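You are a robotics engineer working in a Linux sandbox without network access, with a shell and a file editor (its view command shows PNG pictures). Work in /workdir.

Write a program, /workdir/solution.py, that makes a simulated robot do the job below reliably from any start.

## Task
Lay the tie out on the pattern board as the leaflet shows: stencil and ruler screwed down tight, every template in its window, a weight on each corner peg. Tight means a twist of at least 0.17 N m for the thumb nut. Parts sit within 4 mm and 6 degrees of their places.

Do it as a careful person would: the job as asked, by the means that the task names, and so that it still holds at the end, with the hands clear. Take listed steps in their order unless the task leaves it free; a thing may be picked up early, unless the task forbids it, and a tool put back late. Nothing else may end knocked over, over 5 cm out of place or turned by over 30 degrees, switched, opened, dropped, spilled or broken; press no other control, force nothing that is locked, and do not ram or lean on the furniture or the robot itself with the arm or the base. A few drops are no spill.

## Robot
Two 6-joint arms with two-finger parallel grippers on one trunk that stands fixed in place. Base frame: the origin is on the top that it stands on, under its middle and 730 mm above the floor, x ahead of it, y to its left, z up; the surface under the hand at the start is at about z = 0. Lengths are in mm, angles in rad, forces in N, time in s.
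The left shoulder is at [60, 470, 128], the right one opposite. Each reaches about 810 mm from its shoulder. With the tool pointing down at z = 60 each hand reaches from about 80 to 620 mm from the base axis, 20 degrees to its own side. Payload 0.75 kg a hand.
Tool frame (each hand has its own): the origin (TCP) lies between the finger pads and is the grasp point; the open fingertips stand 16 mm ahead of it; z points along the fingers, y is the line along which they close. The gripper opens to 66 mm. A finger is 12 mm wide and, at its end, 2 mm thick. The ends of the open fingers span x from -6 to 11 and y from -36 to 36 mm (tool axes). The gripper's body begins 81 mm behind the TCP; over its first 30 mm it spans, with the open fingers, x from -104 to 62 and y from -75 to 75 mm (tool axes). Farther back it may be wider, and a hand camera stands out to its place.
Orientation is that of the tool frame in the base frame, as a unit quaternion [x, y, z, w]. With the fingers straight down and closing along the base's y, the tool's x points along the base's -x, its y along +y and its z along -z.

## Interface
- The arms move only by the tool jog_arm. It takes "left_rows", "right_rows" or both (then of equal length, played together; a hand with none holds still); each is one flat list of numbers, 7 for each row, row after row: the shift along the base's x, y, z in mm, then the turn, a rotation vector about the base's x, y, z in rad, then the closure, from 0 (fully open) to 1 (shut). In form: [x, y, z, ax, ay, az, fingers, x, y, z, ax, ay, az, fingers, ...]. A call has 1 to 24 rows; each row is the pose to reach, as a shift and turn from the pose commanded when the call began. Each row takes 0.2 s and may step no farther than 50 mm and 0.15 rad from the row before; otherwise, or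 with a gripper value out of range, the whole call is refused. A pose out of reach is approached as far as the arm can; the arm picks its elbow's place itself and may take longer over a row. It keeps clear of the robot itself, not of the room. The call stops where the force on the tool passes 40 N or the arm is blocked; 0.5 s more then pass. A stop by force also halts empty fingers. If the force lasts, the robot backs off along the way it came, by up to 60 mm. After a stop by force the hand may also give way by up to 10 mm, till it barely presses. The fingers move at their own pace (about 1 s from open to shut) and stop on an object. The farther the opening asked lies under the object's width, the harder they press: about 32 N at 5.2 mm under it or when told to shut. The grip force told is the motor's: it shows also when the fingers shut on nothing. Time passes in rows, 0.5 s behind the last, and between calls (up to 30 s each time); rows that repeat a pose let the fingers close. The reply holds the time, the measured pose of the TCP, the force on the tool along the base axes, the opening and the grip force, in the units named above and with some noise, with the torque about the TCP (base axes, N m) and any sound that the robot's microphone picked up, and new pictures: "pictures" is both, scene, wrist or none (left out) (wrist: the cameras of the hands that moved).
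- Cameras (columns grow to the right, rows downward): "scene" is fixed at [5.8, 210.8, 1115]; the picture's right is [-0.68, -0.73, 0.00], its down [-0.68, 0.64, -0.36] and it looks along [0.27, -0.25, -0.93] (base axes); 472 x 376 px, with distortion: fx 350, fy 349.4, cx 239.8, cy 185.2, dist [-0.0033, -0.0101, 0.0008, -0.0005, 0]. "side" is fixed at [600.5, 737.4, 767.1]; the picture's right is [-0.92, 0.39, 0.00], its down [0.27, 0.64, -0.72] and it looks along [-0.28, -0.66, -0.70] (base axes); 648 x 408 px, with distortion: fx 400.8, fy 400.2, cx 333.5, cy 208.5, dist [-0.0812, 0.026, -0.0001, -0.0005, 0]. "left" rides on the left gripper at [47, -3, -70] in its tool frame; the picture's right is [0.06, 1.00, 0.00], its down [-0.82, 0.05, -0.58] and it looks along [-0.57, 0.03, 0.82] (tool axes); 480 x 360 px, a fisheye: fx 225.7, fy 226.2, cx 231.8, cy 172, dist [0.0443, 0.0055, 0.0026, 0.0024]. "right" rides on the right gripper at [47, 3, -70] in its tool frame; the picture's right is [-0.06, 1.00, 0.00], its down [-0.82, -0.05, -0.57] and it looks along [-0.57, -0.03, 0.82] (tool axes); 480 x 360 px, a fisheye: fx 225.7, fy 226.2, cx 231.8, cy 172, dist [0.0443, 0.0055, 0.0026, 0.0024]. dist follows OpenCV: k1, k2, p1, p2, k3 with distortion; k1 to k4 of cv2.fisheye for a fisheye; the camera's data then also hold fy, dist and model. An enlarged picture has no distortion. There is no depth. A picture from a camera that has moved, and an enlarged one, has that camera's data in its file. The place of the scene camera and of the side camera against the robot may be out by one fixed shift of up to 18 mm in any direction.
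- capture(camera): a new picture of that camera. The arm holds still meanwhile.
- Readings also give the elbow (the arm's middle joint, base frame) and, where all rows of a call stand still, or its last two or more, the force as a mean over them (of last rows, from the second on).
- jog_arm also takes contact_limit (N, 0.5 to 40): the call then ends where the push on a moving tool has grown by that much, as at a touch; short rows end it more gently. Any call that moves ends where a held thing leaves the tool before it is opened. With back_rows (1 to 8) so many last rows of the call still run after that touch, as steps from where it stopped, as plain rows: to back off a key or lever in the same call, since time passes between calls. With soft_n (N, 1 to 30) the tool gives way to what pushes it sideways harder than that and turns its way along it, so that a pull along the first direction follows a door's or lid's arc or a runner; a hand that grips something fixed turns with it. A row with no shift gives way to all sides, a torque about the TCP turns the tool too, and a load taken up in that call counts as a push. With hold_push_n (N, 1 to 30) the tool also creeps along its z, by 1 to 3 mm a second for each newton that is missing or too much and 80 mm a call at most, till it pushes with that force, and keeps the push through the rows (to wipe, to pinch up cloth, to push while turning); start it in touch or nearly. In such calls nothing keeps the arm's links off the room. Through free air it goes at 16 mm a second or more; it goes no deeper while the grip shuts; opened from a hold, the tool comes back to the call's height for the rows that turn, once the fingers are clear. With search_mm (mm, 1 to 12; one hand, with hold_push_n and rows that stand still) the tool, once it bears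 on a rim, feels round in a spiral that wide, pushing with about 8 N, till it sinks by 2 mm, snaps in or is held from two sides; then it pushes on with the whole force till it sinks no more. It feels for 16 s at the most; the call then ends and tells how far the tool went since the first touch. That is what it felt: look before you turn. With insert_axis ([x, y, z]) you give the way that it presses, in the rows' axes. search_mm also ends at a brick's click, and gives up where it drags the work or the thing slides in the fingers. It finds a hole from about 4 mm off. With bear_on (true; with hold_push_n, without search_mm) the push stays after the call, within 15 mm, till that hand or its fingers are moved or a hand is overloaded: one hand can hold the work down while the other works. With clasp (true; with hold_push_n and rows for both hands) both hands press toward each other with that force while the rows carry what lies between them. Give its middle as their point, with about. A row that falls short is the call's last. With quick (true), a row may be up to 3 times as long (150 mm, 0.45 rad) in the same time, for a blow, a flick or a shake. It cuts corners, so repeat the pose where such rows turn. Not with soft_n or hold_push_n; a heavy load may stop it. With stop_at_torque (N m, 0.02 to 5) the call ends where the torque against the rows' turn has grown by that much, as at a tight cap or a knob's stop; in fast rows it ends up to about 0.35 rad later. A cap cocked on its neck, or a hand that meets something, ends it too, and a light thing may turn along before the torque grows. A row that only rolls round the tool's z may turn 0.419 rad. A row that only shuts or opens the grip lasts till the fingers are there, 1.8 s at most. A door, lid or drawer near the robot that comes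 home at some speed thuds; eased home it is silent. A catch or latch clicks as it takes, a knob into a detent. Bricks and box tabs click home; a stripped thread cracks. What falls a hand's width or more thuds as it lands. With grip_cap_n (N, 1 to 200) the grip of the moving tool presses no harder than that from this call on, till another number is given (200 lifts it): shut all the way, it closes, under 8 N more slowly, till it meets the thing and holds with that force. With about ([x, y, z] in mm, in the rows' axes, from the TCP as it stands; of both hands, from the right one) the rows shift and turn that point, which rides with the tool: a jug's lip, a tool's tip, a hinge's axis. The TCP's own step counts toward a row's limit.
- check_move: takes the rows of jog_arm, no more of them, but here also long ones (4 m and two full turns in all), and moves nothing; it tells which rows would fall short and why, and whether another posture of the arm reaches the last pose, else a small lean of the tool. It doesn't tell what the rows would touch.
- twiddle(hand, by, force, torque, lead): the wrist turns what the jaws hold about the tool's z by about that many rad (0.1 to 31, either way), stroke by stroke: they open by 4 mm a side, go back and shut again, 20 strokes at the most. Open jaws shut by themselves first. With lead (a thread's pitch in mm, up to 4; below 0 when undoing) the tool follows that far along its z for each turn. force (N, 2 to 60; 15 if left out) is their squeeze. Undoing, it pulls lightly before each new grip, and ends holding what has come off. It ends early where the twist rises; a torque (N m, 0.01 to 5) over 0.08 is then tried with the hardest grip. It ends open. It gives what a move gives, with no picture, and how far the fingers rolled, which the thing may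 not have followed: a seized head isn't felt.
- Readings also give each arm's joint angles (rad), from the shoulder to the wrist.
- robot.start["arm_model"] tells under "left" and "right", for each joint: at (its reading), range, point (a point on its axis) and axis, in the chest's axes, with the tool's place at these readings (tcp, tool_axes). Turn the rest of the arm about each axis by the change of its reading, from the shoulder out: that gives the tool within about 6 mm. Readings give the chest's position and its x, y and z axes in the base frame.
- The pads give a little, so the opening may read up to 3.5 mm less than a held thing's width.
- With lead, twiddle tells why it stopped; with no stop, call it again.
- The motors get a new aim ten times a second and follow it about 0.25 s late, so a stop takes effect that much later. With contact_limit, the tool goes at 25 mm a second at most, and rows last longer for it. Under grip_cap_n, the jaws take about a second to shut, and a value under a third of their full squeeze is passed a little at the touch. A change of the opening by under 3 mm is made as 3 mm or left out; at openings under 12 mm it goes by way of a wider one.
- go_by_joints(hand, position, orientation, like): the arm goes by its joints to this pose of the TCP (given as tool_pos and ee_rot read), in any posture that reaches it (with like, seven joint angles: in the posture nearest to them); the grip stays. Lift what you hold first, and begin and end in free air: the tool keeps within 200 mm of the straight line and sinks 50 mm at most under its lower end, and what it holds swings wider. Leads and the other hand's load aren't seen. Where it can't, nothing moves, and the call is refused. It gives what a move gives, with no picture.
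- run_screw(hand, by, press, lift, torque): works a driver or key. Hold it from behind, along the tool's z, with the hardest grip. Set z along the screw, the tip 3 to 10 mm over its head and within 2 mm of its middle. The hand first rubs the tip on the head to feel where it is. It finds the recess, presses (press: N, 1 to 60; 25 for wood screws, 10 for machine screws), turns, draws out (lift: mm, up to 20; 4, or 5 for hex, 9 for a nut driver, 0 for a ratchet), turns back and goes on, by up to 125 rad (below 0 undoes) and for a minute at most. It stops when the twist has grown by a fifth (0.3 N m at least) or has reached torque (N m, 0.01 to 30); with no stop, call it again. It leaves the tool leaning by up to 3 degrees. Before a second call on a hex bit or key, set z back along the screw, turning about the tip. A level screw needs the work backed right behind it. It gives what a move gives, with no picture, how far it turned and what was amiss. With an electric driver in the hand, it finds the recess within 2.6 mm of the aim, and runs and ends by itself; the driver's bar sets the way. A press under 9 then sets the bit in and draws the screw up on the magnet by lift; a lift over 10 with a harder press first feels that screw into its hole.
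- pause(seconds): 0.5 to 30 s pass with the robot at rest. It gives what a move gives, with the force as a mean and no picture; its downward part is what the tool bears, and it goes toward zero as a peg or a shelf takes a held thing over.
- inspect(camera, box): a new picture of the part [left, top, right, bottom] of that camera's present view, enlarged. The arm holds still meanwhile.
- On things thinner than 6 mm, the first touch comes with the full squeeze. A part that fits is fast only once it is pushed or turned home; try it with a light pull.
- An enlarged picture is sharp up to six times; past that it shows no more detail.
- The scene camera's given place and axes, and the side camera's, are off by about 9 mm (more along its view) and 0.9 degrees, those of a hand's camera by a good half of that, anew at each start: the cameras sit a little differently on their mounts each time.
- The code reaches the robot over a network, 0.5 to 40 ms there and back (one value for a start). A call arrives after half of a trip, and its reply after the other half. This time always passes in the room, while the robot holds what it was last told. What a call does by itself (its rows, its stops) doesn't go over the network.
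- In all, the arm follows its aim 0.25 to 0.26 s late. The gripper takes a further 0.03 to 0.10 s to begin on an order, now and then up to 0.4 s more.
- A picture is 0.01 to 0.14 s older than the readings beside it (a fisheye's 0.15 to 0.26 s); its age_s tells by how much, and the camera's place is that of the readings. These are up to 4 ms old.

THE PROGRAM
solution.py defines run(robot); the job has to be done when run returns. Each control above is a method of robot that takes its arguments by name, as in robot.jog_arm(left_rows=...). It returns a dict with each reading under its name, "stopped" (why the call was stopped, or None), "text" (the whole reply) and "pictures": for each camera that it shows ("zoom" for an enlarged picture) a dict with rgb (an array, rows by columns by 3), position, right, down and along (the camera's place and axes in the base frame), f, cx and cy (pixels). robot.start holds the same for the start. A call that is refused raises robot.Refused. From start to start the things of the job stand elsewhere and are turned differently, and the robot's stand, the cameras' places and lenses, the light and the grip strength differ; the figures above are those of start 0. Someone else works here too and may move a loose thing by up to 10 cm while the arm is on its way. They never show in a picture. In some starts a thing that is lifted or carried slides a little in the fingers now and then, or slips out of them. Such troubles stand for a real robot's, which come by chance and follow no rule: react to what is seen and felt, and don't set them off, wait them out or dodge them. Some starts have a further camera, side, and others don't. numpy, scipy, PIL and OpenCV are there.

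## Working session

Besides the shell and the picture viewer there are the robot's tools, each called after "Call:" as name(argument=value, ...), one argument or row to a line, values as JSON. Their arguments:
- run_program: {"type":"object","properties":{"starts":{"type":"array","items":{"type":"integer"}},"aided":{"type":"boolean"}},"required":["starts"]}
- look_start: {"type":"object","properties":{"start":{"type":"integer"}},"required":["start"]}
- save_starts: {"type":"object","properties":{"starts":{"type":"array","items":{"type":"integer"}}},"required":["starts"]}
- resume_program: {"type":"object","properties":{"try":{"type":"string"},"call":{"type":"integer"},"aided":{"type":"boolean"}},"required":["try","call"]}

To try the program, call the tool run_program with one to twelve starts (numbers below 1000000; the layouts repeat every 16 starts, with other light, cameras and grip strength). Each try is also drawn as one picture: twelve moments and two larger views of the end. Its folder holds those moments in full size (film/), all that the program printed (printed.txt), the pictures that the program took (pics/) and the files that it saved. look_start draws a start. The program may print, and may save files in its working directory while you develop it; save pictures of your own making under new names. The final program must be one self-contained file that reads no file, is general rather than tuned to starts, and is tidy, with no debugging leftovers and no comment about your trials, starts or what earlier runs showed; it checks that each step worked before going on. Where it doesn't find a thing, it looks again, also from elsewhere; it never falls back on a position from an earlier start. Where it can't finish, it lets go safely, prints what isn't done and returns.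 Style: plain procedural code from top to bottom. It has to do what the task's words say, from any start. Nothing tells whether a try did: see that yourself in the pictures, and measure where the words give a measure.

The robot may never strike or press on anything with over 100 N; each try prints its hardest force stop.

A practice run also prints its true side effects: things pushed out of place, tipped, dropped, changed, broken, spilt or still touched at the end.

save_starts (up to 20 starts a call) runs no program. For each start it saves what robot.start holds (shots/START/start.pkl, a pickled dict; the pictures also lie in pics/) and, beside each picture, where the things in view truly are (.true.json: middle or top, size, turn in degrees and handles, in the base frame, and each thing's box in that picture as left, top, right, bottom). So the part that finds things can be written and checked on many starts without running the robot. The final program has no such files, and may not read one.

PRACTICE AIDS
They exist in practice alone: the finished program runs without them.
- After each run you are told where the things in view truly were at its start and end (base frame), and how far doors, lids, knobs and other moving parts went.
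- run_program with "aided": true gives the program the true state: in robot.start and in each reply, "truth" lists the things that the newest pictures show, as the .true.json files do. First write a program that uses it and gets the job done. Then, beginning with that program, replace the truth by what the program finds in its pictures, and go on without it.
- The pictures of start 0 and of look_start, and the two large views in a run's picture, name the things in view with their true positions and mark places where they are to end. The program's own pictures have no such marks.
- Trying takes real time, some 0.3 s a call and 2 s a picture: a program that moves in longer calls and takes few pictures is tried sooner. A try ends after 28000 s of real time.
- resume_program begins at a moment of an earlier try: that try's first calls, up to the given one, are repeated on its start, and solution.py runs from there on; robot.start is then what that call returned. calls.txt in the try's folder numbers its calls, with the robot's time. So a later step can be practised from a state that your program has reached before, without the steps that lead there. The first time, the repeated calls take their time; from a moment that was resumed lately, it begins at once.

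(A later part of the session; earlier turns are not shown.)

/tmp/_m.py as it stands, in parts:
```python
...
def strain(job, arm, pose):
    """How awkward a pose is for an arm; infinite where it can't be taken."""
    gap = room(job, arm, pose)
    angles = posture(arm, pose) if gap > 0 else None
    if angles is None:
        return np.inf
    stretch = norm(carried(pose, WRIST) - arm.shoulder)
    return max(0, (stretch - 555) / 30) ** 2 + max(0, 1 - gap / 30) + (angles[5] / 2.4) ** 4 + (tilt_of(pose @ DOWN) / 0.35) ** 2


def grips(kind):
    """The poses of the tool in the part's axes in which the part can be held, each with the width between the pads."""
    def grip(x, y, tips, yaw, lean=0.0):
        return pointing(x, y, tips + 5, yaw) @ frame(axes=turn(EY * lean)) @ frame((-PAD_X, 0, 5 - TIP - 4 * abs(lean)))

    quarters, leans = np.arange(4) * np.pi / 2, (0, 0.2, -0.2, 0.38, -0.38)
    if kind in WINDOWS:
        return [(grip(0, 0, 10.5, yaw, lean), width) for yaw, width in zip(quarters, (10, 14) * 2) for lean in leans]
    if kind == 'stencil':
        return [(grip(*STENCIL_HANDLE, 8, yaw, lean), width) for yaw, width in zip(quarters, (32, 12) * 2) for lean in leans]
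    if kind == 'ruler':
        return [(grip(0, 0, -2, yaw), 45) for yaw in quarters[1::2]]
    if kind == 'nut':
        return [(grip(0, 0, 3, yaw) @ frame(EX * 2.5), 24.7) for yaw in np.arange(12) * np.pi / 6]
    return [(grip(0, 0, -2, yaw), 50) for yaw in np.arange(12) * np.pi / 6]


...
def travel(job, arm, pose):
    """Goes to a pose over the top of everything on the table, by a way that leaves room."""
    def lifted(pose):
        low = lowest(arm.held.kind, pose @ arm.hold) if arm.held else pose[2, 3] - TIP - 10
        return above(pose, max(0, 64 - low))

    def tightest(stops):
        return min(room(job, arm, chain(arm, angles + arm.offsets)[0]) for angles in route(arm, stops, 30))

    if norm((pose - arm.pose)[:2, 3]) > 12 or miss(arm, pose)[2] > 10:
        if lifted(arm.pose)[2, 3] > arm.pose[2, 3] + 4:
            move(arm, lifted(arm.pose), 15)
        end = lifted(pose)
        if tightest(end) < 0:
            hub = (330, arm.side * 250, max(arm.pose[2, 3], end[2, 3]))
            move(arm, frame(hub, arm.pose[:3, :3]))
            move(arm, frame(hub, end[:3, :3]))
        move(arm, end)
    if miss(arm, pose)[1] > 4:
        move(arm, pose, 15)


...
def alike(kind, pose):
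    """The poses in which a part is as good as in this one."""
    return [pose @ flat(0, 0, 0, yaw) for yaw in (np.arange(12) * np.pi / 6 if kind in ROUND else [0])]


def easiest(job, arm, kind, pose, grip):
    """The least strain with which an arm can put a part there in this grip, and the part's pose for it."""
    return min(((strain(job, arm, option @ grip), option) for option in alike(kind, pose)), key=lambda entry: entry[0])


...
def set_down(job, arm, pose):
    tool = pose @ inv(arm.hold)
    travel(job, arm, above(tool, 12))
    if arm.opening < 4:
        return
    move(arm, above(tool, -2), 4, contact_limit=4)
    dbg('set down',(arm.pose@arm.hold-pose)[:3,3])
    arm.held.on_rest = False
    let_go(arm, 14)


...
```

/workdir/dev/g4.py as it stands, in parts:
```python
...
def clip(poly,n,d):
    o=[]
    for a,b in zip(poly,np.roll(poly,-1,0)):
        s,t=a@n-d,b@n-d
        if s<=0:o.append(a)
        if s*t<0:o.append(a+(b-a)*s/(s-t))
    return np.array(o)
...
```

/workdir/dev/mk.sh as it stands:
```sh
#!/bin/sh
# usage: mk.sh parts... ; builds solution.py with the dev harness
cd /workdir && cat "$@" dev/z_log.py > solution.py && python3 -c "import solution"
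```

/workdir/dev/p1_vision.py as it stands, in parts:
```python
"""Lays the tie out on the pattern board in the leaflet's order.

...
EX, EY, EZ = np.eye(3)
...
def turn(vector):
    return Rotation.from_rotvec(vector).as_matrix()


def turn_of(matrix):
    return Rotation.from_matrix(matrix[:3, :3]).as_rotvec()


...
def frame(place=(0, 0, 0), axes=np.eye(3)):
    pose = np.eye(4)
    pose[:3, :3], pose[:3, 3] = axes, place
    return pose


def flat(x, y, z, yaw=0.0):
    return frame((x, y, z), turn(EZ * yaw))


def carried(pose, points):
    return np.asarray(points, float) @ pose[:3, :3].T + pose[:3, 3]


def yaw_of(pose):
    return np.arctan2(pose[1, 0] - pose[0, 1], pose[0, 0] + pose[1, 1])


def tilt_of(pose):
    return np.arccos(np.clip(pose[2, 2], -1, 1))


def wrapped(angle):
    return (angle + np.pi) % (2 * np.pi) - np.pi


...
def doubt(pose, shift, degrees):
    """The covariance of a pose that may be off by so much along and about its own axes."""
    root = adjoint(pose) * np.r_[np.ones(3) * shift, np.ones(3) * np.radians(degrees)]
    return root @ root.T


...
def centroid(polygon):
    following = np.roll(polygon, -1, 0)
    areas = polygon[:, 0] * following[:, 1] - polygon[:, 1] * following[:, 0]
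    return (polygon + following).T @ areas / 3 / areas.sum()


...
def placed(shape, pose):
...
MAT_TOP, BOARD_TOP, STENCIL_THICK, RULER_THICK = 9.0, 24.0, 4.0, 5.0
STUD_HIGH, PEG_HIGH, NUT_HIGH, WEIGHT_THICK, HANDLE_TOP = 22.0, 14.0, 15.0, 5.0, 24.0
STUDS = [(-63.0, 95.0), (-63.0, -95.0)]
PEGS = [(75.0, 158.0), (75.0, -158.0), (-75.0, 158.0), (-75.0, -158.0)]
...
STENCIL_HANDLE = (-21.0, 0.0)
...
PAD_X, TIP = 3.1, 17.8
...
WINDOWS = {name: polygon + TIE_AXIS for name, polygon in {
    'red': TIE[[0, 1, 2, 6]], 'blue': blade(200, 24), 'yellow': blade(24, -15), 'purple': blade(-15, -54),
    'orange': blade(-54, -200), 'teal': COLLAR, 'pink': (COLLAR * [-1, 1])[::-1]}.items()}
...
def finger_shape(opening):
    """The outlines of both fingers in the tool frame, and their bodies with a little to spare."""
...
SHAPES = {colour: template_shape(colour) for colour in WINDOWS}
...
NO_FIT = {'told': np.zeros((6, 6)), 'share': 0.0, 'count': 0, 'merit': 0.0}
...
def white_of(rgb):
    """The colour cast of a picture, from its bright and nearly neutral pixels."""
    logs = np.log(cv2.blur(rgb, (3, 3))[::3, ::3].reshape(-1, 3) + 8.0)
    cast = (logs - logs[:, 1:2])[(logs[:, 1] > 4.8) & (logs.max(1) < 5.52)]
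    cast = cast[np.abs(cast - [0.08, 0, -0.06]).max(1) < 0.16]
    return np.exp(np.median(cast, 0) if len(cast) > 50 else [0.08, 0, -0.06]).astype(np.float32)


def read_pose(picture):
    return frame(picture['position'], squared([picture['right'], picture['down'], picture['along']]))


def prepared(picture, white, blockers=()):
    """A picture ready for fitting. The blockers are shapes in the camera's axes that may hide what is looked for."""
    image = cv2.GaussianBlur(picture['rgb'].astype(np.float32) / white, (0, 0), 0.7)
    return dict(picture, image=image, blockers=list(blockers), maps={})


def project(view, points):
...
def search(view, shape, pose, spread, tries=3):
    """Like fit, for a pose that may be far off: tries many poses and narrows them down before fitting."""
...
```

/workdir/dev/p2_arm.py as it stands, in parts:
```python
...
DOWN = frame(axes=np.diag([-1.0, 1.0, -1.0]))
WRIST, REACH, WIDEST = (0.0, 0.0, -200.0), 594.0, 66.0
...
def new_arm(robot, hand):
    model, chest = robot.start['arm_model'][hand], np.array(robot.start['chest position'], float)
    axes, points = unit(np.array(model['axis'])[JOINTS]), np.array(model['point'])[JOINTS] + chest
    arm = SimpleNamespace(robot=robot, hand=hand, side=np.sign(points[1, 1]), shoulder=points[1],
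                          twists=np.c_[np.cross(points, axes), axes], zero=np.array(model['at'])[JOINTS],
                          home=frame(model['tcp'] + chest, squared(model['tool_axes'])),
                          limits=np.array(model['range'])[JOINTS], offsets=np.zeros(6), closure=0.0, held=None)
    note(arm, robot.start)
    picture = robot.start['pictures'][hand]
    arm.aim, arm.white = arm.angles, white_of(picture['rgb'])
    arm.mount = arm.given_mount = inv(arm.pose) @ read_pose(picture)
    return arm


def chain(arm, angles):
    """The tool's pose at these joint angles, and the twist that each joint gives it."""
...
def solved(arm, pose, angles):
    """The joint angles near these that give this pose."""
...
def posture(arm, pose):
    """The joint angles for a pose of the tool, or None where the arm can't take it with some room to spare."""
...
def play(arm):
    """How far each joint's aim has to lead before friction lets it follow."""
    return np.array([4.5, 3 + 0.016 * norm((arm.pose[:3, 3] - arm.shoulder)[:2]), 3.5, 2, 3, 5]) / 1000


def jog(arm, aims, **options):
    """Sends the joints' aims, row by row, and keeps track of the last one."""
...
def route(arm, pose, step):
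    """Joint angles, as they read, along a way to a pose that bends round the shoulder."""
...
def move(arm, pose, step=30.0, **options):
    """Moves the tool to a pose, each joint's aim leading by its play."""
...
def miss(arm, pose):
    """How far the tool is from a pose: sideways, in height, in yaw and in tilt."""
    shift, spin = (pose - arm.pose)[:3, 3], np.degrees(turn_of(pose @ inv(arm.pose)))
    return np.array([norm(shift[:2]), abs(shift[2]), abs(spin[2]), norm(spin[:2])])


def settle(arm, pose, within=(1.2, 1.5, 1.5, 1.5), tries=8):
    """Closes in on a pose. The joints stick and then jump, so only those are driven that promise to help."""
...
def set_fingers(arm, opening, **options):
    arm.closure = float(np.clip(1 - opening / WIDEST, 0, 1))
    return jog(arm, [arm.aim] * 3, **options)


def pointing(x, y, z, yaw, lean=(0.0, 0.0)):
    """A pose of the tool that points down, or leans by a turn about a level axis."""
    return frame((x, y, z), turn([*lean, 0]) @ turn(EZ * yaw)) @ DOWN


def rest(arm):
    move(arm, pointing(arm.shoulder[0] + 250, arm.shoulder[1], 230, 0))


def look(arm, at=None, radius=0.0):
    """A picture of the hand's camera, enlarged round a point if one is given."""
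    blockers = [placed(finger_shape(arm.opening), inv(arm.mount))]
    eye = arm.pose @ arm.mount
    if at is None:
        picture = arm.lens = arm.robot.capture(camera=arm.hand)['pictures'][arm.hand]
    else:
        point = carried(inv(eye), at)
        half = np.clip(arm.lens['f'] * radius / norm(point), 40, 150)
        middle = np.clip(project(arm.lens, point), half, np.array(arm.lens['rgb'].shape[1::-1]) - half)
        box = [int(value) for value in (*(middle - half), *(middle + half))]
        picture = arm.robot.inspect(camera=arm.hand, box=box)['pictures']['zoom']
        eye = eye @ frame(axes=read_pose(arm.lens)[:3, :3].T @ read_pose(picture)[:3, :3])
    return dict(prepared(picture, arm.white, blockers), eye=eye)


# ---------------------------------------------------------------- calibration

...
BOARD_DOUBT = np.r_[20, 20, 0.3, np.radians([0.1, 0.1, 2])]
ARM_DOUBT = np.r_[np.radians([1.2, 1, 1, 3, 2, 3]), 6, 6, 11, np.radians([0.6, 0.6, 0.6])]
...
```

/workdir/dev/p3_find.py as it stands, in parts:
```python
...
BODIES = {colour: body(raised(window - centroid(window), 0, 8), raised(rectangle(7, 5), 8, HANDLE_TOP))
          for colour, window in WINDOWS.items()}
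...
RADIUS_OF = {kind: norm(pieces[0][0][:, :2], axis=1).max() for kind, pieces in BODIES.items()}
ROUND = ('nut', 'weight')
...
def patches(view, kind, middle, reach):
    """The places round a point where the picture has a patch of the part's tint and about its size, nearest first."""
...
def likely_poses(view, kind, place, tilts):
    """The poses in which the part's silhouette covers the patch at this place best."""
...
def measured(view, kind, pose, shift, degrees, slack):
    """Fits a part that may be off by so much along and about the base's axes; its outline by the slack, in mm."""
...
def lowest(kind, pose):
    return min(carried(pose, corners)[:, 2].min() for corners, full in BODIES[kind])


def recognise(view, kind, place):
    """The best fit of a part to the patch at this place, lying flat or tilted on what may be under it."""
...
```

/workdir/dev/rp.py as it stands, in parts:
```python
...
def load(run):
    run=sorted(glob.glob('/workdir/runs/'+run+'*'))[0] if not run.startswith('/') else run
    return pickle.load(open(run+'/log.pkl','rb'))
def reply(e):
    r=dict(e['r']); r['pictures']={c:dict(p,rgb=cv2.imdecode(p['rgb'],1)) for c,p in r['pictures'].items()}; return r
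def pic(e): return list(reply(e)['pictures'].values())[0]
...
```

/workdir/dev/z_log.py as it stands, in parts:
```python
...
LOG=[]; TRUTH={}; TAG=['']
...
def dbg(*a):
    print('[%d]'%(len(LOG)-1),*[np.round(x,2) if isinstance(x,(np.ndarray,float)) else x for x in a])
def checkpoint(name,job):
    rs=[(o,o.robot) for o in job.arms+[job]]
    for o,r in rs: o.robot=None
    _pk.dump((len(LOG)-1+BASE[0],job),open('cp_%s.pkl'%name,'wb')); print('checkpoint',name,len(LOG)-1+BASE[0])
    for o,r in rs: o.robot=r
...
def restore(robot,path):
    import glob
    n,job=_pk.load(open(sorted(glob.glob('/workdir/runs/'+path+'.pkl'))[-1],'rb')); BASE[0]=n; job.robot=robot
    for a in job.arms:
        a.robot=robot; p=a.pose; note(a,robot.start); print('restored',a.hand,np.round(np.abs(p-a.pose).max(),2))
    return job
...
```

```bash
cd /workdir && python3 - <<'E'
import json,glob
for s in range(16):
    T={}
    for f in sorted(glob.glob('shots/%d/pics/*.true.json'%s)):
        d=json.load(open(f)); d=d if isinstance(d,list) else d.get('things',d)
        for t in d: T[(t['name'],tuple(t['centre']))]=t
    def g(n): return ' '.join('(%d,%d%s)'%(t['centre'][0],t['centre'][1],' t%d'%t['tilt'] if t.get('tilt') else '') for k,t in T.items() if n in k[0])
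    print(s,'B',g('board'),'S',g('stencil'),'N',g('nut'),'W',g('weight'),'\n     T',g('template'))
E
```

```text
0 B (395,-10) S (427,365) N (106,351) (212,418) W (228,175) (228,-195) (228,-285) (228,-375) 
     T (510,-437) (452,-275) (303,-459 t17) (310,-260) (408,-424) (474,-335) (391,-265)
1 B (395,-10) S (409,354) N (103,110) (237,376) W (228,175) (228,-195) (228,-285) (228,-375) 
     T (396,-434) (520,-265 t20) (314,-434) (310,-260) (470,-434) (501,-349) (394,-300)
2 B (395,-10) S (334,358) N (177,364 t54) (133,351) W (228,175) (228,-195) (228,-285) (228,-375) 
     T (391,-337) (483,-268) (306,-381) (310,-260) (402,-426) (474,-335) (498,-424)
3 B (394,-26) S (330,355) N (80,249) (125,155) W (228,160) (225,-210) (225,-300) (224,-390) 
     T (307,-359) (469,-330) (369,-450) (307,-275) (487,-428) (387,-353) (387,-281)
4 B (395,-10) S (385,374) N (81,293) (261,390) W (228,175) (228,-195) (228,-285) (228,-375) 
     T (405,-357) (504,-268) (310,-408) (310,-260) (407,-444) (524,-335 t18) (391,-265)
5 B (390,-1) S (407,400) N (209,401) (76,256) W (222,182) (225,-188) (226,-278) (227,-368) 
     T (389,-328) (303,-352) (340,-441) (308,-252) (450,-411) (473,-326) (398,-264)
6 B (395,-10) S (343,310) N (58,298) (83,167) W (228,175) (228,-195) (228,-285) (228,-375) 
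     T (328,-376) (466,-243) (328,-462 t20) (310,-260) (462,-420) (474,-335) (391,-265)
7 B (395,40) S (385,412) N (120,219) (170,353 t90) W (228,225) (228,-145) (228,-235) (228,-325) 
     T (391,-287) (469,-212) (327,-411 t20) (311,-233) (441,-369) (488,-277) (391,-215)
8 B (403,-11) S (455,364) N (228,419) (140,124) W (236,174) (235,-196) (235,-286) (235,-376) 
     T (398,-338) (476,-263) (343,-418) (317,-261) (503,-464 t14) (482,-336) (398,-250)
9 B (398,12) S (382,405) N (147,328) (187,413) W (230,196) (233,-174) (233,-264) (234,-354) 
     T (372,-317) (474,-240) (371,-416) (315,-239) (504,-406) (480,-313) (407,-231)
10 B (394,-14) S (397,383) N (190,240) (122,196) W (230,174) (225,-196) (224,-286) (223,-376) 
     T (490,-450) (465,-267) (319,-392) (306,-263) (412,-436) (470,-340) (401,-278)
11 B (398,-8) S (374,386) N (136,263) (85,151) W (231,177) (232,-193) (232,-283) (232,-373) 
     T (394,-335) (474,-235) (358,-433) (314,-258) (505,-323) (305,-334) (418,-237)
12 B (402,-1) S (497,316) N (162,304) (55,298) W (236,185) (233,-185) (233,-275) (232,-365) 
     T (496,-453 t19) (474,-254) (314,-398) (315,-251) (409,-429) (479,-327) (408,-320)
13 B (394,-6) S (419,373) N (236,397) (124,126) W (230,182) (224,-188) (222,-278) (221,-368) 
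     T (384,-332) (456,-262) (327,-451 t21) (305,-255) (410,-421) (495,-330) (385,-261)
14 B (392,20) S (390,432) N (70,120) (183,424) W (222,201) (229,-169) (231,-259) (233,-349) 
     T (330,-309) (404,-239) (315,-380) (312,-232) (451,-419) (419,-310) (530,-385 t34)
15 B (400,16) S (405,367) N (154,220) (202,355) W (235,203) (232,-167) (231,-257) (230,-347) 
     T (400,-371) (472,-237) (311,-339) (331,-241) (475,-383) (477,-310) (414,-230)
```

View /workdir/start0/pics/000_right.png

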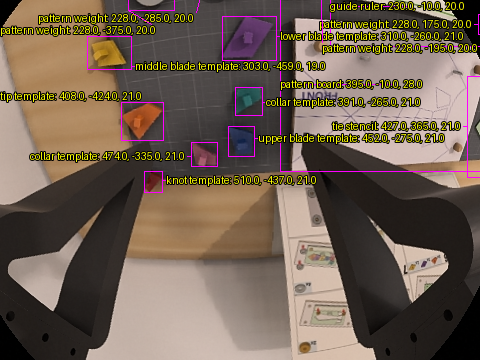

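```bash
cd /workdir && python3 - <<'E'
s=open('dev/p2_arm.py').read()
old=s[s.index("def look(arm"):s.index("# ---------------------------------------------------------------- calibration")]
new='''def look(arm, at=None, radius=0.0):
    """A picture of the hand's camera, enlarged round a point if one is given."""
    eye = arm.pose @ arm.mount
    if at is None:
        picture = arm.robot.capture(camera=arm.hand)['pictures'][arm.hand]
    else:
        point = carried(inv(eye), at)
        half = np.clip(arm.lens['f'] * radius / norm(point), 40, 150)
        middle = np.clip(project(arm.lens, point), half, np.array(arm.lens['rgb'].shape[1::-1]) - half)
        box = [int(value) for value in (*(middle - half), *(middle + half))]
        picture = arm.robot.inspect(camera=arm.hand, box=box)['pictures']['zoom']
    return dict(prepared(picture, arm.white, [placed(finger_shape(arm.opening), inv(arm.mount))]), eye=eye)


'''
s=s.replace(old,new)
s=s.replace("""    picture = robot.start['pictures'][hand]
    arm.aim, arm.white = arm.angles, white_of(picture['rgb'])
    arm.mount = arm.given_mount = inv(arm.pose) @ read_pose(picture)
""","""    arm.aim, arm.lens = arm.angles, robot.start['pictures'][hand]
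    arm.white = white_of(arm.lens['rgb'])
    arm.mount = arm.given_mount = inv(arm.pose) @ read_pose(arm.lens)
""")
open('dev/p2_arm.py','w').write(s)
E
cp dev/p4_handle.py dev/old_p4.py
cat > dev/p4_handle.py <<'E'

# ---------------------------------------------------------------- the job and the search for its parts

LOOKOUTS = ((300, 250, 0.0), (440, 250, 0.0), (140, 250, 0.0), (300, 40, -1.0), (420, 430, 1.0), (270, 470, 2.4), (170, 100, 1.5))


def new_job(robot):
    def part(kind, x, y, z):
        return SimpleNamespace(kind=kind, goal=flat(x, y, z), pose=None, done=False)

    parts = [part('stencil', 0, 0, 0), part('ruler', STUDS[0][0], 0, STENCIL_THICK)]
    parts += [part('nut', *at, STENCIL_THICK + RULER_THICK) for at in STUDS]
    parts += [part(colour, *centroid(WINDOWS[colour]), 0) for colour in ('blue', 'red', 'orange', 'purple', 'yellow', 'teal', 'pink')]
    parts += [part('weight', *at, 0) for at in PEGS]
    return SimpleNamespace(robot=robot, arms=[new_arm(robot, hand) for hand in ('left', 'right')], parts=parts, board=None,
                           errors=np.zeros(30), spread=np.diag(np.r_[BOARD_DOUBT, ARM_DOUBT, ARM_DOUBT] ** 2), sightings=[])


def make_way(job, arm):
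    for other in job.arms:
        if other is not arm and other.side * other.pose[1, 3] < 400:
            move(other, above(other.pose, max(0, 130 - other.pose[2, 3])))
            rest(other)


def lookouts(job, arms, stands):
    """Gives each arm with what its camera sees from one stand after another."""
    for arm in arms:
        make_way(job, arm)
        move(arm, above(arm.pose, max(0, 130 - arm.pose[2, 3])))
        for x, y, yaw in stands:
            move(arm, pointing(x, arm.side * y, 230, arm.side * yaw))
            set_fingers(arm, WIDEST)
            yield arm, look(arm)


def board_in(view):
    fits = [measured(view, 'board', pose, 15, (1, 1, 5), 15) for place in patches(view, 'board', np.array([400, 0, BOARD_TOP]), 400)
            for pose in likely_poses(view, 'board', place, [0])[:2]]
    best = max(fits, key=lambda found: found['merit'], default=NO_FIT)
    dbg('board in',best['share'],best['count'],best['merit'])
    return flat(*best['pose'][:2, 3], BOARD_TOP, yaw_of(best['pose'])) if best['count'] > 60 else None


def find_board(job):
    picture = job.robot.capture(camera='scene')['pictures']['scene']
    job.board = board_in(dict(prepared(picture, white_of(picture['rgb'])), eye=read_pose(picture)))
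    views = lookouts(job, job.arms, LOOKOUTS[:4])
    while job.board is None and (sight_ := next(views, None)):
        job.board = board_in(sight_[1])
    job.first_board = job.board
    return job.board is not None


def convincing(found):
    return found['share'] > 0.6 and found['count'] > 45 and found['merit'] > 0.3


def close_up(arm, kind, place, margin):
    return look(arm) if RADIUS_OF[kind] > 100 else look(arm, place, RADIUS_OF[kind] + margin)


def spot(job, arm, view):
    """Looks closely at each patch that has the tint of a missing part and isn't a known one."""
    eye = view['eye'][:3, 3]
    for kind in sorted({part.kind for part in job.parts if part.pose is None}):
        kin = [part for part in job.parts if part.kind == kind]
        for place in patches(view, kind, np.r_[eye[:2], 14.0], 330):
            if np.all(np.abs(carried(inv(job.board), place)[:2]) < (110, 190)):
                place = eye + (place - eye) * (eye[2] - BOARD_TOP - 14) / (eye[2] - place[2])
            missing = [part for part in kin if part.pose is None]
            if missing and all(norm((place - part.pose[:3, 3])[:2]) > 20 for part in kin if part.pose is not None):
                found = recognise(view if RADIUS_OF[kind] > 100 else close_up(arm, kind, place, 20), kind, place)
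                dbg('spot',kind,place,found['share'],found['count'],found['merit'],np.degrees(tilt_of(found['pose'])))
                missing[0].pose = found['pose'] if convincing(found) else None


def survey(job, arms):
    """Looks for the parts whose places aren't known, from ever more stands."""
    for stands in (LOOKOUTS[:3], LOOKOUTS[3:]):
        views = lookouts(job, arms, stands)
        while any(part.pose is None for part in job.parts) and (sight_ := next(views, None)):
            spot(job, *sight_)


def hidden(job, arm, view, kind):
    """The view with the held part and those on the board as things that may hide this kind of part."""
    hiding = [(part.kind, job.board @ part.goal) for part in job.parts if part.done and part.kind != kind]
    hiding += [(arm.held.kind, arm.pose @ arm.hold)] if arm.held else []
    return dict(view, blockers=view['blockers'] + [placed(SHAPES[name], inv(view['eye']) @ pose) for name, pose in hiding])


def follow_board(job, arm, view, kind):
    """The board lies loose, so it is sighted anew, by itself or by the stencil on it, wherever the hand works on it."""
    view = hidden(job, arm, view, kind)
    found = measured(view, kind, job.board, (1.5, 1.5, 0.5), (0.15, 0.15, 0.5), 3)
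    if found['share'] < 0.55:
        seen = inv(view['eye']) @ job.board
        found = search(view, SHAPES[kind], seen, doubt(seen, (6, 6, 0.5), (0.15, 0.15, 2.5)))
        found['pose'] = view['eye'] @ found['pose']
    d=inv(job.board)@found['pose']; dbg('sighted',kind,found['share'],found['count'],d[:3,3],np.degrees(turn_of(d)))
    if found['share'] < 0.55 or found['count'] < 25:
        return job.board
    job.board = flat(*found['pose'][:2, 3], BOARD_TOP, yaw_of(found['pose']))
    return found['pose']


# ---------------------------------------------------------------- picking up and setting down

HAND = np.array([(x, y, z) for x in (-104, -20, 62) for y in (-75, 0, 75) for z in (-81, -111, -170)] + [(70, 0, -60)], float)


def room(job, arm, pose):
    """How far the hand and what it holds stay from the table, the arm's foot, the trunk and the leaflet behind the board."""
    points = carried(pose, HAND)
    gap = points[:, 2].min() - 18
    if arm.held:
        points = np.vstack([points, carried(pose @ arm.hold, BODIES[arm.held.kind][0][0])])
    x, y, z = carried(inv(job.board), points).T
    return min(gap, norm((points - arm.shoulder)[:, :2], axis=1).min() - 85, norm(points[:, :2], axis=1).min() - 55,
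               np.maximum(140 + 0.5 * z - x, np.abs(y) - 220).min())


def strain(job, arm, pose):
    """How awkward a pose is for an arm; infinite where it can't be taken."""
    gap = room(job, arm, pose)
    angles = posture(arm, pose) if gap > 0 else None
    if angles is None:
        return np.inf
    stretch = norm(carried(pose, WRIST) - arm.shoulder)
    return max(0, (stretch - 555) / 30) ** 2 + max(0, 1 - gap / 30) + (angles[5] / 2.4) ** 4 + (tilt_of(pose @ DOWN) / 0.35) ** 2


def grips(kind):
    """The poses of the tool in the part's axes in which the part can be held, each with the width between the pads."""
    def grip(x, y, tips, yaw, lean=0.0):
        return pointing(x, y, tips + 5, yaw) @ frame(axes=turn(EY * lean)) @ frame((-PAD_X, 0, 5 - TIP - 4 * abs(lean)))

    quarters, leans = np.arange(4) * np.pi / 2, (0, 0.2, -0.2, 0.38, -0.38)
    if kind in WINDOWS:
        return [(grip(0, 0, 10.5, yaw, lean), width) for yaw, width in zip(quarters, (10, 14) * 2) for lean in leans]
    if kind == 'stencil':
        return [(grip(*STENCIL_HANDLE, 8, yaw, lean), 32) for yaw in quarters[::2] for lean in leans]
    if kind == 'ruler':
        return [(grip(0, 0, -2, yaw), 45) for yaw in quarters[1::2]]
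    if kind == 'nut':
        return [(grip(0, 0, 3, yaw) @ frame(EX * 2.5), 24.7) for yaw in np.arange(12) * np.pi / 6]
    return [(grip(0, 0, -0.5, yaw), 50) for yaw in np.arange(12) * np.pi / 6]


def above(pose, height):
    return frame(EZ * height) @ pose


def travel(job, arm, pose):
    """Goes to a pose over the top of everything on the table, by a way that leaves room."""
    def lifted(pose):
        low = lowest(arm.held.kind, pose @ arm.hold) if arm.held else pose[2, 3] - TIP - 10
        return above(pose, max(0, 64 - low))

    def tightest(stops):
        return min(room(job, arm, chain(arm, angles + arm.offsets)[0]) for angles in route(arm, stops, 30))

    if norm((pose - arm.pose)[:2, 3]) > 12 or miss(arm, pose)[2] > 10:
        if lifted(arm.pose)[2, 3] > arm.pose[2, 3] + 4:
            move(arm, lifted(arm.pose), 15)
        end = lifted(pose)
        if tightest(end) < 0:
            hub = (330, arm.side * 250, max(arm.pose[2, 3], end[2, 3]))
            move(arm, frame(hub, arm.pose[:3, :3]))
            move(arm, frame(hub, end[:3, :3]))
        move(arm, end)
    if miss(arm, pose)[1] > 4:
        move(arm, pose, 15)


def measure_hold(arm):
    """Sees where the held part is in the hand. Tells whether it is still there."""
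    kind, pose = arm.held.kind, arm.pose @ arm.hold
    if arm.opening < 4:
        return False
    view = close_up(arm, kind, carried(pose, EZ * 5), 6)
    found = measured(view, kind, pose, 1.5, 3, 3)
    if found['share'] < 0.7:
        seen = inv(view['eye']) @ pose
        wider = search(view, SHAPES[kind], seen, doubt(seen, 4, 6))
        found = max(found, dict(wider, pose=view['eye'] @ wider['pose']), key=lambda entry: entry['merit'])
    d=inv(arm.hold)@inv(arm.pose)@found['pose']; dbg('hold',found['share'],found['count'],found['merit'],d[:3,3],np.degrees(turn_of(d)),arm.opening)
    if found['share'] > 0.5:
        arm.hold = inv(arm.pose) @ found['pose']
    return found['share'] > 0.5


def locate(job, arm, part):
    """Measures a part from close by, and looks round if it is no longer where it was."""
    place = carried(part.pose, EZ * 5)
    found = recognise(close_up(arm, part.kind, place, 15), part.kind, place)
    pose = found['pose']
    dbg('locate',part.kind,found['share'],found['count'],found['merit'],pose[:3,3],(pose-part.pose)[:3,3],np.degrees(tilt_of(pose)))
    if not convincing(found):
        part.pose = None
        return False
    if part.kind in ROUND + ('ruler',):
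        spin = wrapped(yaw_of(part.pose) - yaw_of(pose))
        pose = pose @ flat(0, 0, 0, spin if part.kind in ROUND else np.pi * round(spin / np.pi))
    part.pose = flat(*pose[:3, 3], yaw_of(pose)) if tilt_of(pose) < 0.05 else pose
    return True


def pick(job, arm, part, grip, width):
    travel(job, arm, above(part.pose @ grip, 55))
    set_fingers(arm, min(WIDEST, width + 18))
    if not locate(job, arm, part) or strain(job, arm, part.pose @ grip) == np.inf:
        return False
    tool = part.pose @ grip
    settle(arm, tool @ frame(-EZ * 20), (2, 3, 2, 2.5), 4)
    move(arm, tool, 7, contact_limit=6)
    ok=settle(arm, tool, (1.5, 1.2, 1.5, 1.5), 6)
    dbg('at grip',ok,miss(arm,tool))
    if max(miss(arm, tool)[:2]) < 3.5:
        set_fingers(arm, 0)
    dbg('closed',arm.opening,miss(arm,tool))
    if not -3 < arm.opening - width < 2:
        set_fingers(arm, min(WIDEST, width + 18))
        move(arm, arm.pose @ frame(-EZ * 25), 8)
        return False
    arm.held, arm.hold = part, inv(grip)
    move(arm, above(arm.pose, 25), 8)
    return measure_hold(arm)


def let_go(arm, spare):
    jog(arm, [arm.angles - SHOULDER * play(arm) / 2] * 2)
    arm.held.pose, arm.held = arm.pose @ arm.hold, None
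    set_fingers(arm, min(WIDEST, arm.opening + spare))
    move(arm, arm.pose @ frame(-EZ * 22), 7)


def set_down(job, arm, pose):
    tool = pose @ inv(arm.hold)
    travel(job, arm, above(tool, 10))
    if arm.opening > 4:
        settle(arm, above(tool, 6), (2, 2, 3, 2), 2)
        move(arm, above(tool, -2), 4, contact_limit=4)
        dbg('set down',(arm.pose@arm.hold-pose)[:3,3])
    let_go(arm, 14)


def alike(kind, pose):
    """The poses in which a part is as good as in this one."""
    return [pose @ flat(0, 0, 0, yaw) for yaw in (np.arange(12) * np.pi / 6 if kind in ROUND else [0])]


def easiest(job, arm, kind, pose, grip):
    """The least strain with which an arm can put a part there in this grip, and the part's pose for it."""
    return min(((strain(job, arm, option @ grip), option) for option in alike(kind, pose)), key=lambda entry: entry[0])


def best_grip(job, arms, kind, pose, goal):
    options = []
    for arm in arms:
        ending = easiest(job, arm, kind, goal, grips(kind)[0][0])[0] if kind in ROUND else None
        for grip, width in grips(kind):
            cost = strain(job, arm, goal @ grip) if ending is None else ending
            options.append((cost + strain(job, arm, pose @ grip) / 2 if cost < np.inf else cost, arm, grip, width))
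    return min(options, key=lambda option: option[0])
E
cat > dev/p5_fit.py <<'E'

# ---------------------------------------------------------------- fitting parts

SHOULDER = np.eye(6)[1]
ENTRY = dict({colour: 6.0 for colour in WINDOWS}, stencil=STUD_HIGH, ruler=STUD_HIGH - STENCIL_THICK,
             nut=STUD_HIGH - STENCIL_THICK - RULER_THICK, weight=PEG_HIGH)
TRACE=[]


def lever(arm):
    return norm((arm.pose[:3, 3] - arm.shoulder)[:2])


def press(arm, depth, force=5.0):
    """Lowers the tool by the shoulder alone, which disturbs its place least, till it is that deep or bears on something."""
    level, aim = arm.pose[2, 3] - depth, arm.angles + SHOULDER * play(arm)
    for _ in range(9):
        aim = aim + SHOULDER * 3 / lever(arm)
        reply = jog(arm, [aim])
        TRACE.append('%.1f:%.1f'%(arm.pose[2,3]-level-depth,reply[arm.hand + '_ft_force'][2]))
        if arm.pose[2, 3] < level or reply['stopped'] or reply[arm.hand + '_ft_force'][2] > force:
            break


def roll(arm, to, step, **options):
    count = int(abs(to - arm.aim[5]) / step) + 1
    return jog(arm, [np.r_[arm.aim[:5], angle] for angle in np.linspace(arm.aim[5], to, count + 1)[1:]], **options)


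def insert(job, arm, part):
    entry, inlay = ENTRY[part.kind], part.kind in WINDOWS
    goal = easiest(job, arm, part.kind, job.board @ part.goal, inv(arm.hold))[1]
    if part.kind == 'nut':
        goal = goal @ flat(0, 0, 0, wrapped(2.5 - posture(arm, goal @ inv(arm.hold))[5]))
    seat = inv(job.board) @ goal
    travel(job, arm, above(goal @ inv(arm.hold), entry + 12))
    random = np.random.default_rng(0)

    def state():
        off = inv(goal) @ arm.pose @ arm.hold
        return np.r_[goal[:3, :3] @ off[:3, 3], np.degrees(turn_of(off))]

    for attempt in range(12):
        if attempt % 3 == 0:
            view = look(arm)
            if not measure_hold(arm):
                return False
            goal = follow_board(job, arm, view, 'stencil' if inlay else 'board') @ seat
        aside = frame(np.r_[random.normal(size=2) * 0.5 * (attempt > 1), entry])
        angles = solved(arm, aside @ goal @ inv(arm.hold), arm.angles + arm.offsets)
        start = chain(arm, angles - SHOULDER * (4.5 if inlay else 2.5) / lever(arm))[0]
        move(arm, start, 6)
        n=len(LOG); settle(arm, start, (1.5, 1.5, 4, 1.5) if part.kind == 'weight' else (0.6, 1.3, 4 if part.kind in ROUND else 0.4, 1.2), 8); s0=state(); n=len(LOG)-n
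        TRACE.clear(); press(arm, state()[2] - (0.5 if inlay else entry - 3))
        dbg('tap',n,s0,state(),' '.join(TRACE))
        if state()[2] < (1.2 if inlay else entry - 2.8):
            break
        move(arm, above(arm.pose, entry + 4 - state()[2]), 6)
    else:
        return False
    if part.kind == 'nut':
        screw_down(job, arm, part, goal)
    elif not inlay:
        move(arm, frame([*state()[:2], -2]) @ goal @ inv(arm.hold), 4)
        dbg('down',state())
    let_go(arm, 6 if part.kind == 'ruler' else 10)
    return True


def verify(job, arm, part):
    """Tells whether the part lies in its place."""
    move(arm, above(arm.pose, 30))
    view = look(arm)
    close = view if RADIUS_OF[part.kind] > 100 else close_up(arm, part.kind, carried(job.board @ part.goal, EZ * 5), 12)
    goal = follow_board(job, arm, view, 'stencil' if part.kind in WINDOWS else 'board') @ part.goal
    found = measured(hidden(job, arm, close, part.kind), part.kind, goal, 2, 3, 3)
    d=inv(goal)@found['pose']; dbg('verify',part.kind,found['share'],found['count'],d[:3,3],np.degrees(turn_of(d)))
    part.pose = found['pose']
    return True


def install(job, part):
    kin = [other for other in job.parts if other.kind == part.kind and not other.done]
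    for _ in range(4):
        if part.pose is None:
            survey(job, job.arms)
        goal = job.board @ part.goal
        nearest = min((other for other in kin if other.pose is not None), key=lambda other: norm((other.pose - goal)[:3, 3]))
        part.pose, nearest.pose = nearest.pose, part.pose
        cost, arm, grip, width = best_grip(job, job.arms, part.kind, part.pose, goal)
        relay = None
        if cost > 3.5:
            taker = job.arms[int(part.pose[1, 3] > 0)]
            giver = job.arms[int(part.pose[1, 3] <= 0)]
            spots = [flat(140, 0, 0, yaw) for yaw in np.arange(1 if part.kind in ROUND else 8) * np.pi / 4]
            relay = min(spots, key=lambda spot: best_grip(job, [giver], part.kind, part.pose, spot)[0] + best_grip(job, [taker], part.kind, spot, goal)[0])
            cost, arm, grip, width = best_grip(job, [giver], part.kind, part.pose, relay)
        dbg('INSTALL',part.kind,arm.hand,cost,relay is not None,width,np.degrees(tilt_of(grip@DOWN)))
        make_way(job, arm)
        if pick(job, arm, part, grip, width):
            if relay is not None:
                set_down(job, arm, easiest(job, arm, part.kind, relay, inv(arm.hold))[1])
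            elif insert(job, arm, part):
                part.done = verify(job, arm, part)
                return True
        if arm.held:
            set_down(job, arm, part.pose)
    return False
E
cat > dev/e12.py <<'E'

def screw_down(*a): pass
def run(robot):
    job=restore(robot,'017*/cp_end')
    a=job.arms[1]; follow_board(job,a,look(a),'stencil')
    for k in range(4,15):
        checkpoint('p%d'%k,job)
        if not install(job,job.parts[k]): break
    checkpoint('end',job)
E
sed -i 's/^ALL=.*/ALL=("p1_vision","p2_arm","p3_find","p4_handle","p5_fit")/' dev/rp.py
cat > dev/b.sh <<'E'
#!/bin/sh
cd /workdir && dev/mk.sh dev/p1_vision.py dev/p2_arm.py dev/p3_find.py dev/p4_handle.py dev/p5_fit.py "$@"
E
chmod +x dev/b.sh; dev/b.sh dev/e12.py && echo ok
```

```text
ok
```

Call:
resume_program(
  try="017_start3",
  call=443,
  aided=true,
)

```text
start 3: the program ran to its end; ended at 1841 s after 459 calls; force stops 0; side effects: none; picture: runs/019_start3/film.png
truly, at the start (base frame, mm): pattern board middle [394.0, -26.0, 28.0], turned -90.0 degrees; tie stencil middle [330.0, 355.0, 21.0], turned -19.0 degrees; guide ruler middle [229.0, -25.0, 20.0], turned -90.0 degrees; knot template middle [307.0, -359.0, 21.0], turned 2.0 degrees; upper blade template middle [469.0, -330.0, 21.0], turned -165.0 degrees; middle blade template middle [369.0, -450.0, 21.0], turned 17.0 degrees; lower blade template middle [307.0, -275.0, 21.0], turned -100.0 degrees; tip template middle [487.0, -428.0, 21.0], turned 170.0 degrees; collar template middle [387.0, -353.0, 21.0], turned -28.0 degrees; collar template middle [387.0, -281.0, 21.0], turned -75.0 degrees; pattern weight middle [228.0, 160.0, 20.0], turned -90.0 degrees; pattern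 weight middle [225.0, -210.0, 20.0], turned -90.0 degrees; pattern weight middle [225.0, -300.0, 20.0], turned -90.0 degrees; pattern weight middle [224.0, -390.0, 20.0], turned -90.0 degrees; thumb nut middle [80.0, 249.0, 8.0], turned 140.0 degrees; thumb nut middle [125.0, 155.0, 8.0], turned -111.0 degrees
truly, at the end (base frame, mm): pattern board middle [393.0, -27.0, 28.0], turned -91.0 degrees; tie stencil middle [392.0, -28.0, 37.0], turned -91.0 degrees; guide ruler middle [329.0, -27.0, 31.0], turned -91.0 degrees; knot template middle [414.0, 58.0, 39.0], turned -88.0 degrees; upper blade template middle [416.0, 13.0, 39.0], turned -90.0 degrees; middle blade template middle [416.0, -25.0, 37.0], turned -90.0 degrees; lower blade template middle [415.0, -65.0, 37.0], turned -90.0 degrees; tip template middle [413.0, -101.0, 37.0], turned -90.0 degrees; collar template middle [378.0, 54.0, 37.0], turned -91.0 degrees; collar template middle [452.0, 52.0, 37.0], turned -91.0 degrees; pattern weight middle [470.0, 130.0, 28.0], turned -124.0 degrees; pattern weight middle [465.0, -185.0, 28.0], turned 125.0 degrees; pattern weight middle [319.0, 133.0, 28.0], turned 155.0 degrees; pattern weight middle [316.0, -185.0, 28.0], turned -63.0 degrees; thumb nut middle [331.0, 69.0, 41.0], turned 12.0 degrees; thumb nut middle [329.0, -121.0, 41.0], turned 100.0 degrees
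LL weight right 0.69 False 50 0.0
[357] locate weight 0.76 96 0.56 [ 231.81 -203.32   16.51] [-0.61  1.61  1.2 ] 0.35
[359] at grip True [1.09 0.47 0.13 0.1 ]
[360] closed 48.5 [1.75 0.39 0.07 0.35]
[362] hold 0.85 110 0.56 [ 0.45  1.77 -0.08] [ 0.09  0.39 -0.59] 48.5
[368] hold 0.82 108 0.53 [ 0.24  0.29 -0.56] [ 0.97 -0.18 -1.48] 48.5
[368] sighted board 0.98 99 [-0.52 -0.79 -0.57] [0.18 0.06 0.63]
[373] tap 0 [ 0.98  1.2  17.15 -0.05  0.01 -0.11] [-0.18 -0.49 10.78  0.17 -0.76 -0.03] 0.3:1.2 -3.5:0.1 -5.3:1.7 -6.4:1.7
[374] down [ 0.02 -1.06  1.1   0.08  0.05 -0.07]
[380] sighted board 0.99 156 [ 0.37 -0.36 -0.24] [ 0.1   0.09 -0.19]
[380] verify weight 0.67 84 [-0.37  0.25  0.85] [-0.16  0.11 -1.3 ]
checkpoint p13 823
[380] INSTALL weight right 0.51 True 50 0.0
[385] locate weight 0.78 95 0.6 [ 233.5  -293.96   17.34] [0.08 1.06 0.14] 0.5
[390] at grip True [0.26 0.49 0.15 0.35]
[391] closed 48.5 [0.85 0.07 0.11 0.47]
[393] hold 0.81 105 0.55 [ 0.1   1.01 -1.04] [ 0.41 -0.09 -1.14] 48.5
[398] set down [ 0.84  1.31 -0.97]
[401] INSTALL weight left 0.26 False 50 0.0
[409] locate weight 0.82 100 0.58 [141.42  -0.83   0.41] [ 0.7  -0.99  1.47] 1.41
[412] at grip True [1.47 0.2  0.02 0.71]
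[413] closed 48.5 [1.2  0.13 0.24 0.61]
[415] hold 0.77 95 0.45 [ 0.08  0.66 -1.32] [-0.44 -0.49 -2.68] 48.5
[420] hold 0.84 107 0.52 [-0.31 -0.64  1.26] [-0.57 -0.01  0.91] 48.5
[420] sighted board 0.81 126 [ 0.11  1.01 -1.26] [-0.25  0.04 -0.34]
[425] tap 1 [-0.75 -1.18 17.14  0.24 -0.3  -0.18] [-0.51  0.27  9.64 -0.24  0.01 -0.22] -2.1:0.7 -3.8:3.7 -7.5:1.7
[426] down [-0.38  0.26  1.72 -0.14 -0.03  0.1 ]
[432] sighted board 0.89 148 [-0.03  0.11 -0.23] [-0.23  0.07 -0.13]
[432] verify weight 0.59 69 [ 0.48 -1.14  0.04] [-7.05 -6.57 -0.37]
checkpoint p14 875
[432] INSTALL weight right 0.0 False 50 0.0
[438] locate weight 0.76 97 0.58 [ 234.7  -385.46   18.71] [0.29 0.46 3.34] 1.35
[440] at grip True [1.05 0.87 0.04 0.11]
[441] closed 48.5 [0.76 0.34 0.04 0.05]
[443] hold 0.79 104 0.52 [ 1.13  1.17 -2.55] [ 0.1  -0.21  1.03] 48.5
[448] hold 0.86 113 0.6 [-0.7  -0.35  1.31] [0.12 0.29 0.56] 48.5
[448] sighted board 0.74 91 [ 0.37 -0.73 -0.38] [0.03 0.05 0.49]
[452] tap 0 [ 0.5   0.98 16.93  0.18 -0.64 -0.04] [-1.04  0.23  8.84 -0.04  0.39 -0.05] -3.6:0.4 -4.9:0.4 -8.1:1.1
[453] down [-1.14  0.3   1.04  0.17  0.15 -0.08]
[459] sighted board 0.86 136 [0.21 1.02 0.22] [ 0.03  0.01 -0.18]
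[459] verify weight 0.69 92 [-0.47 -0.8   1.01] [-1.03 -0.6  -0.71]
checkpoint end 902
```

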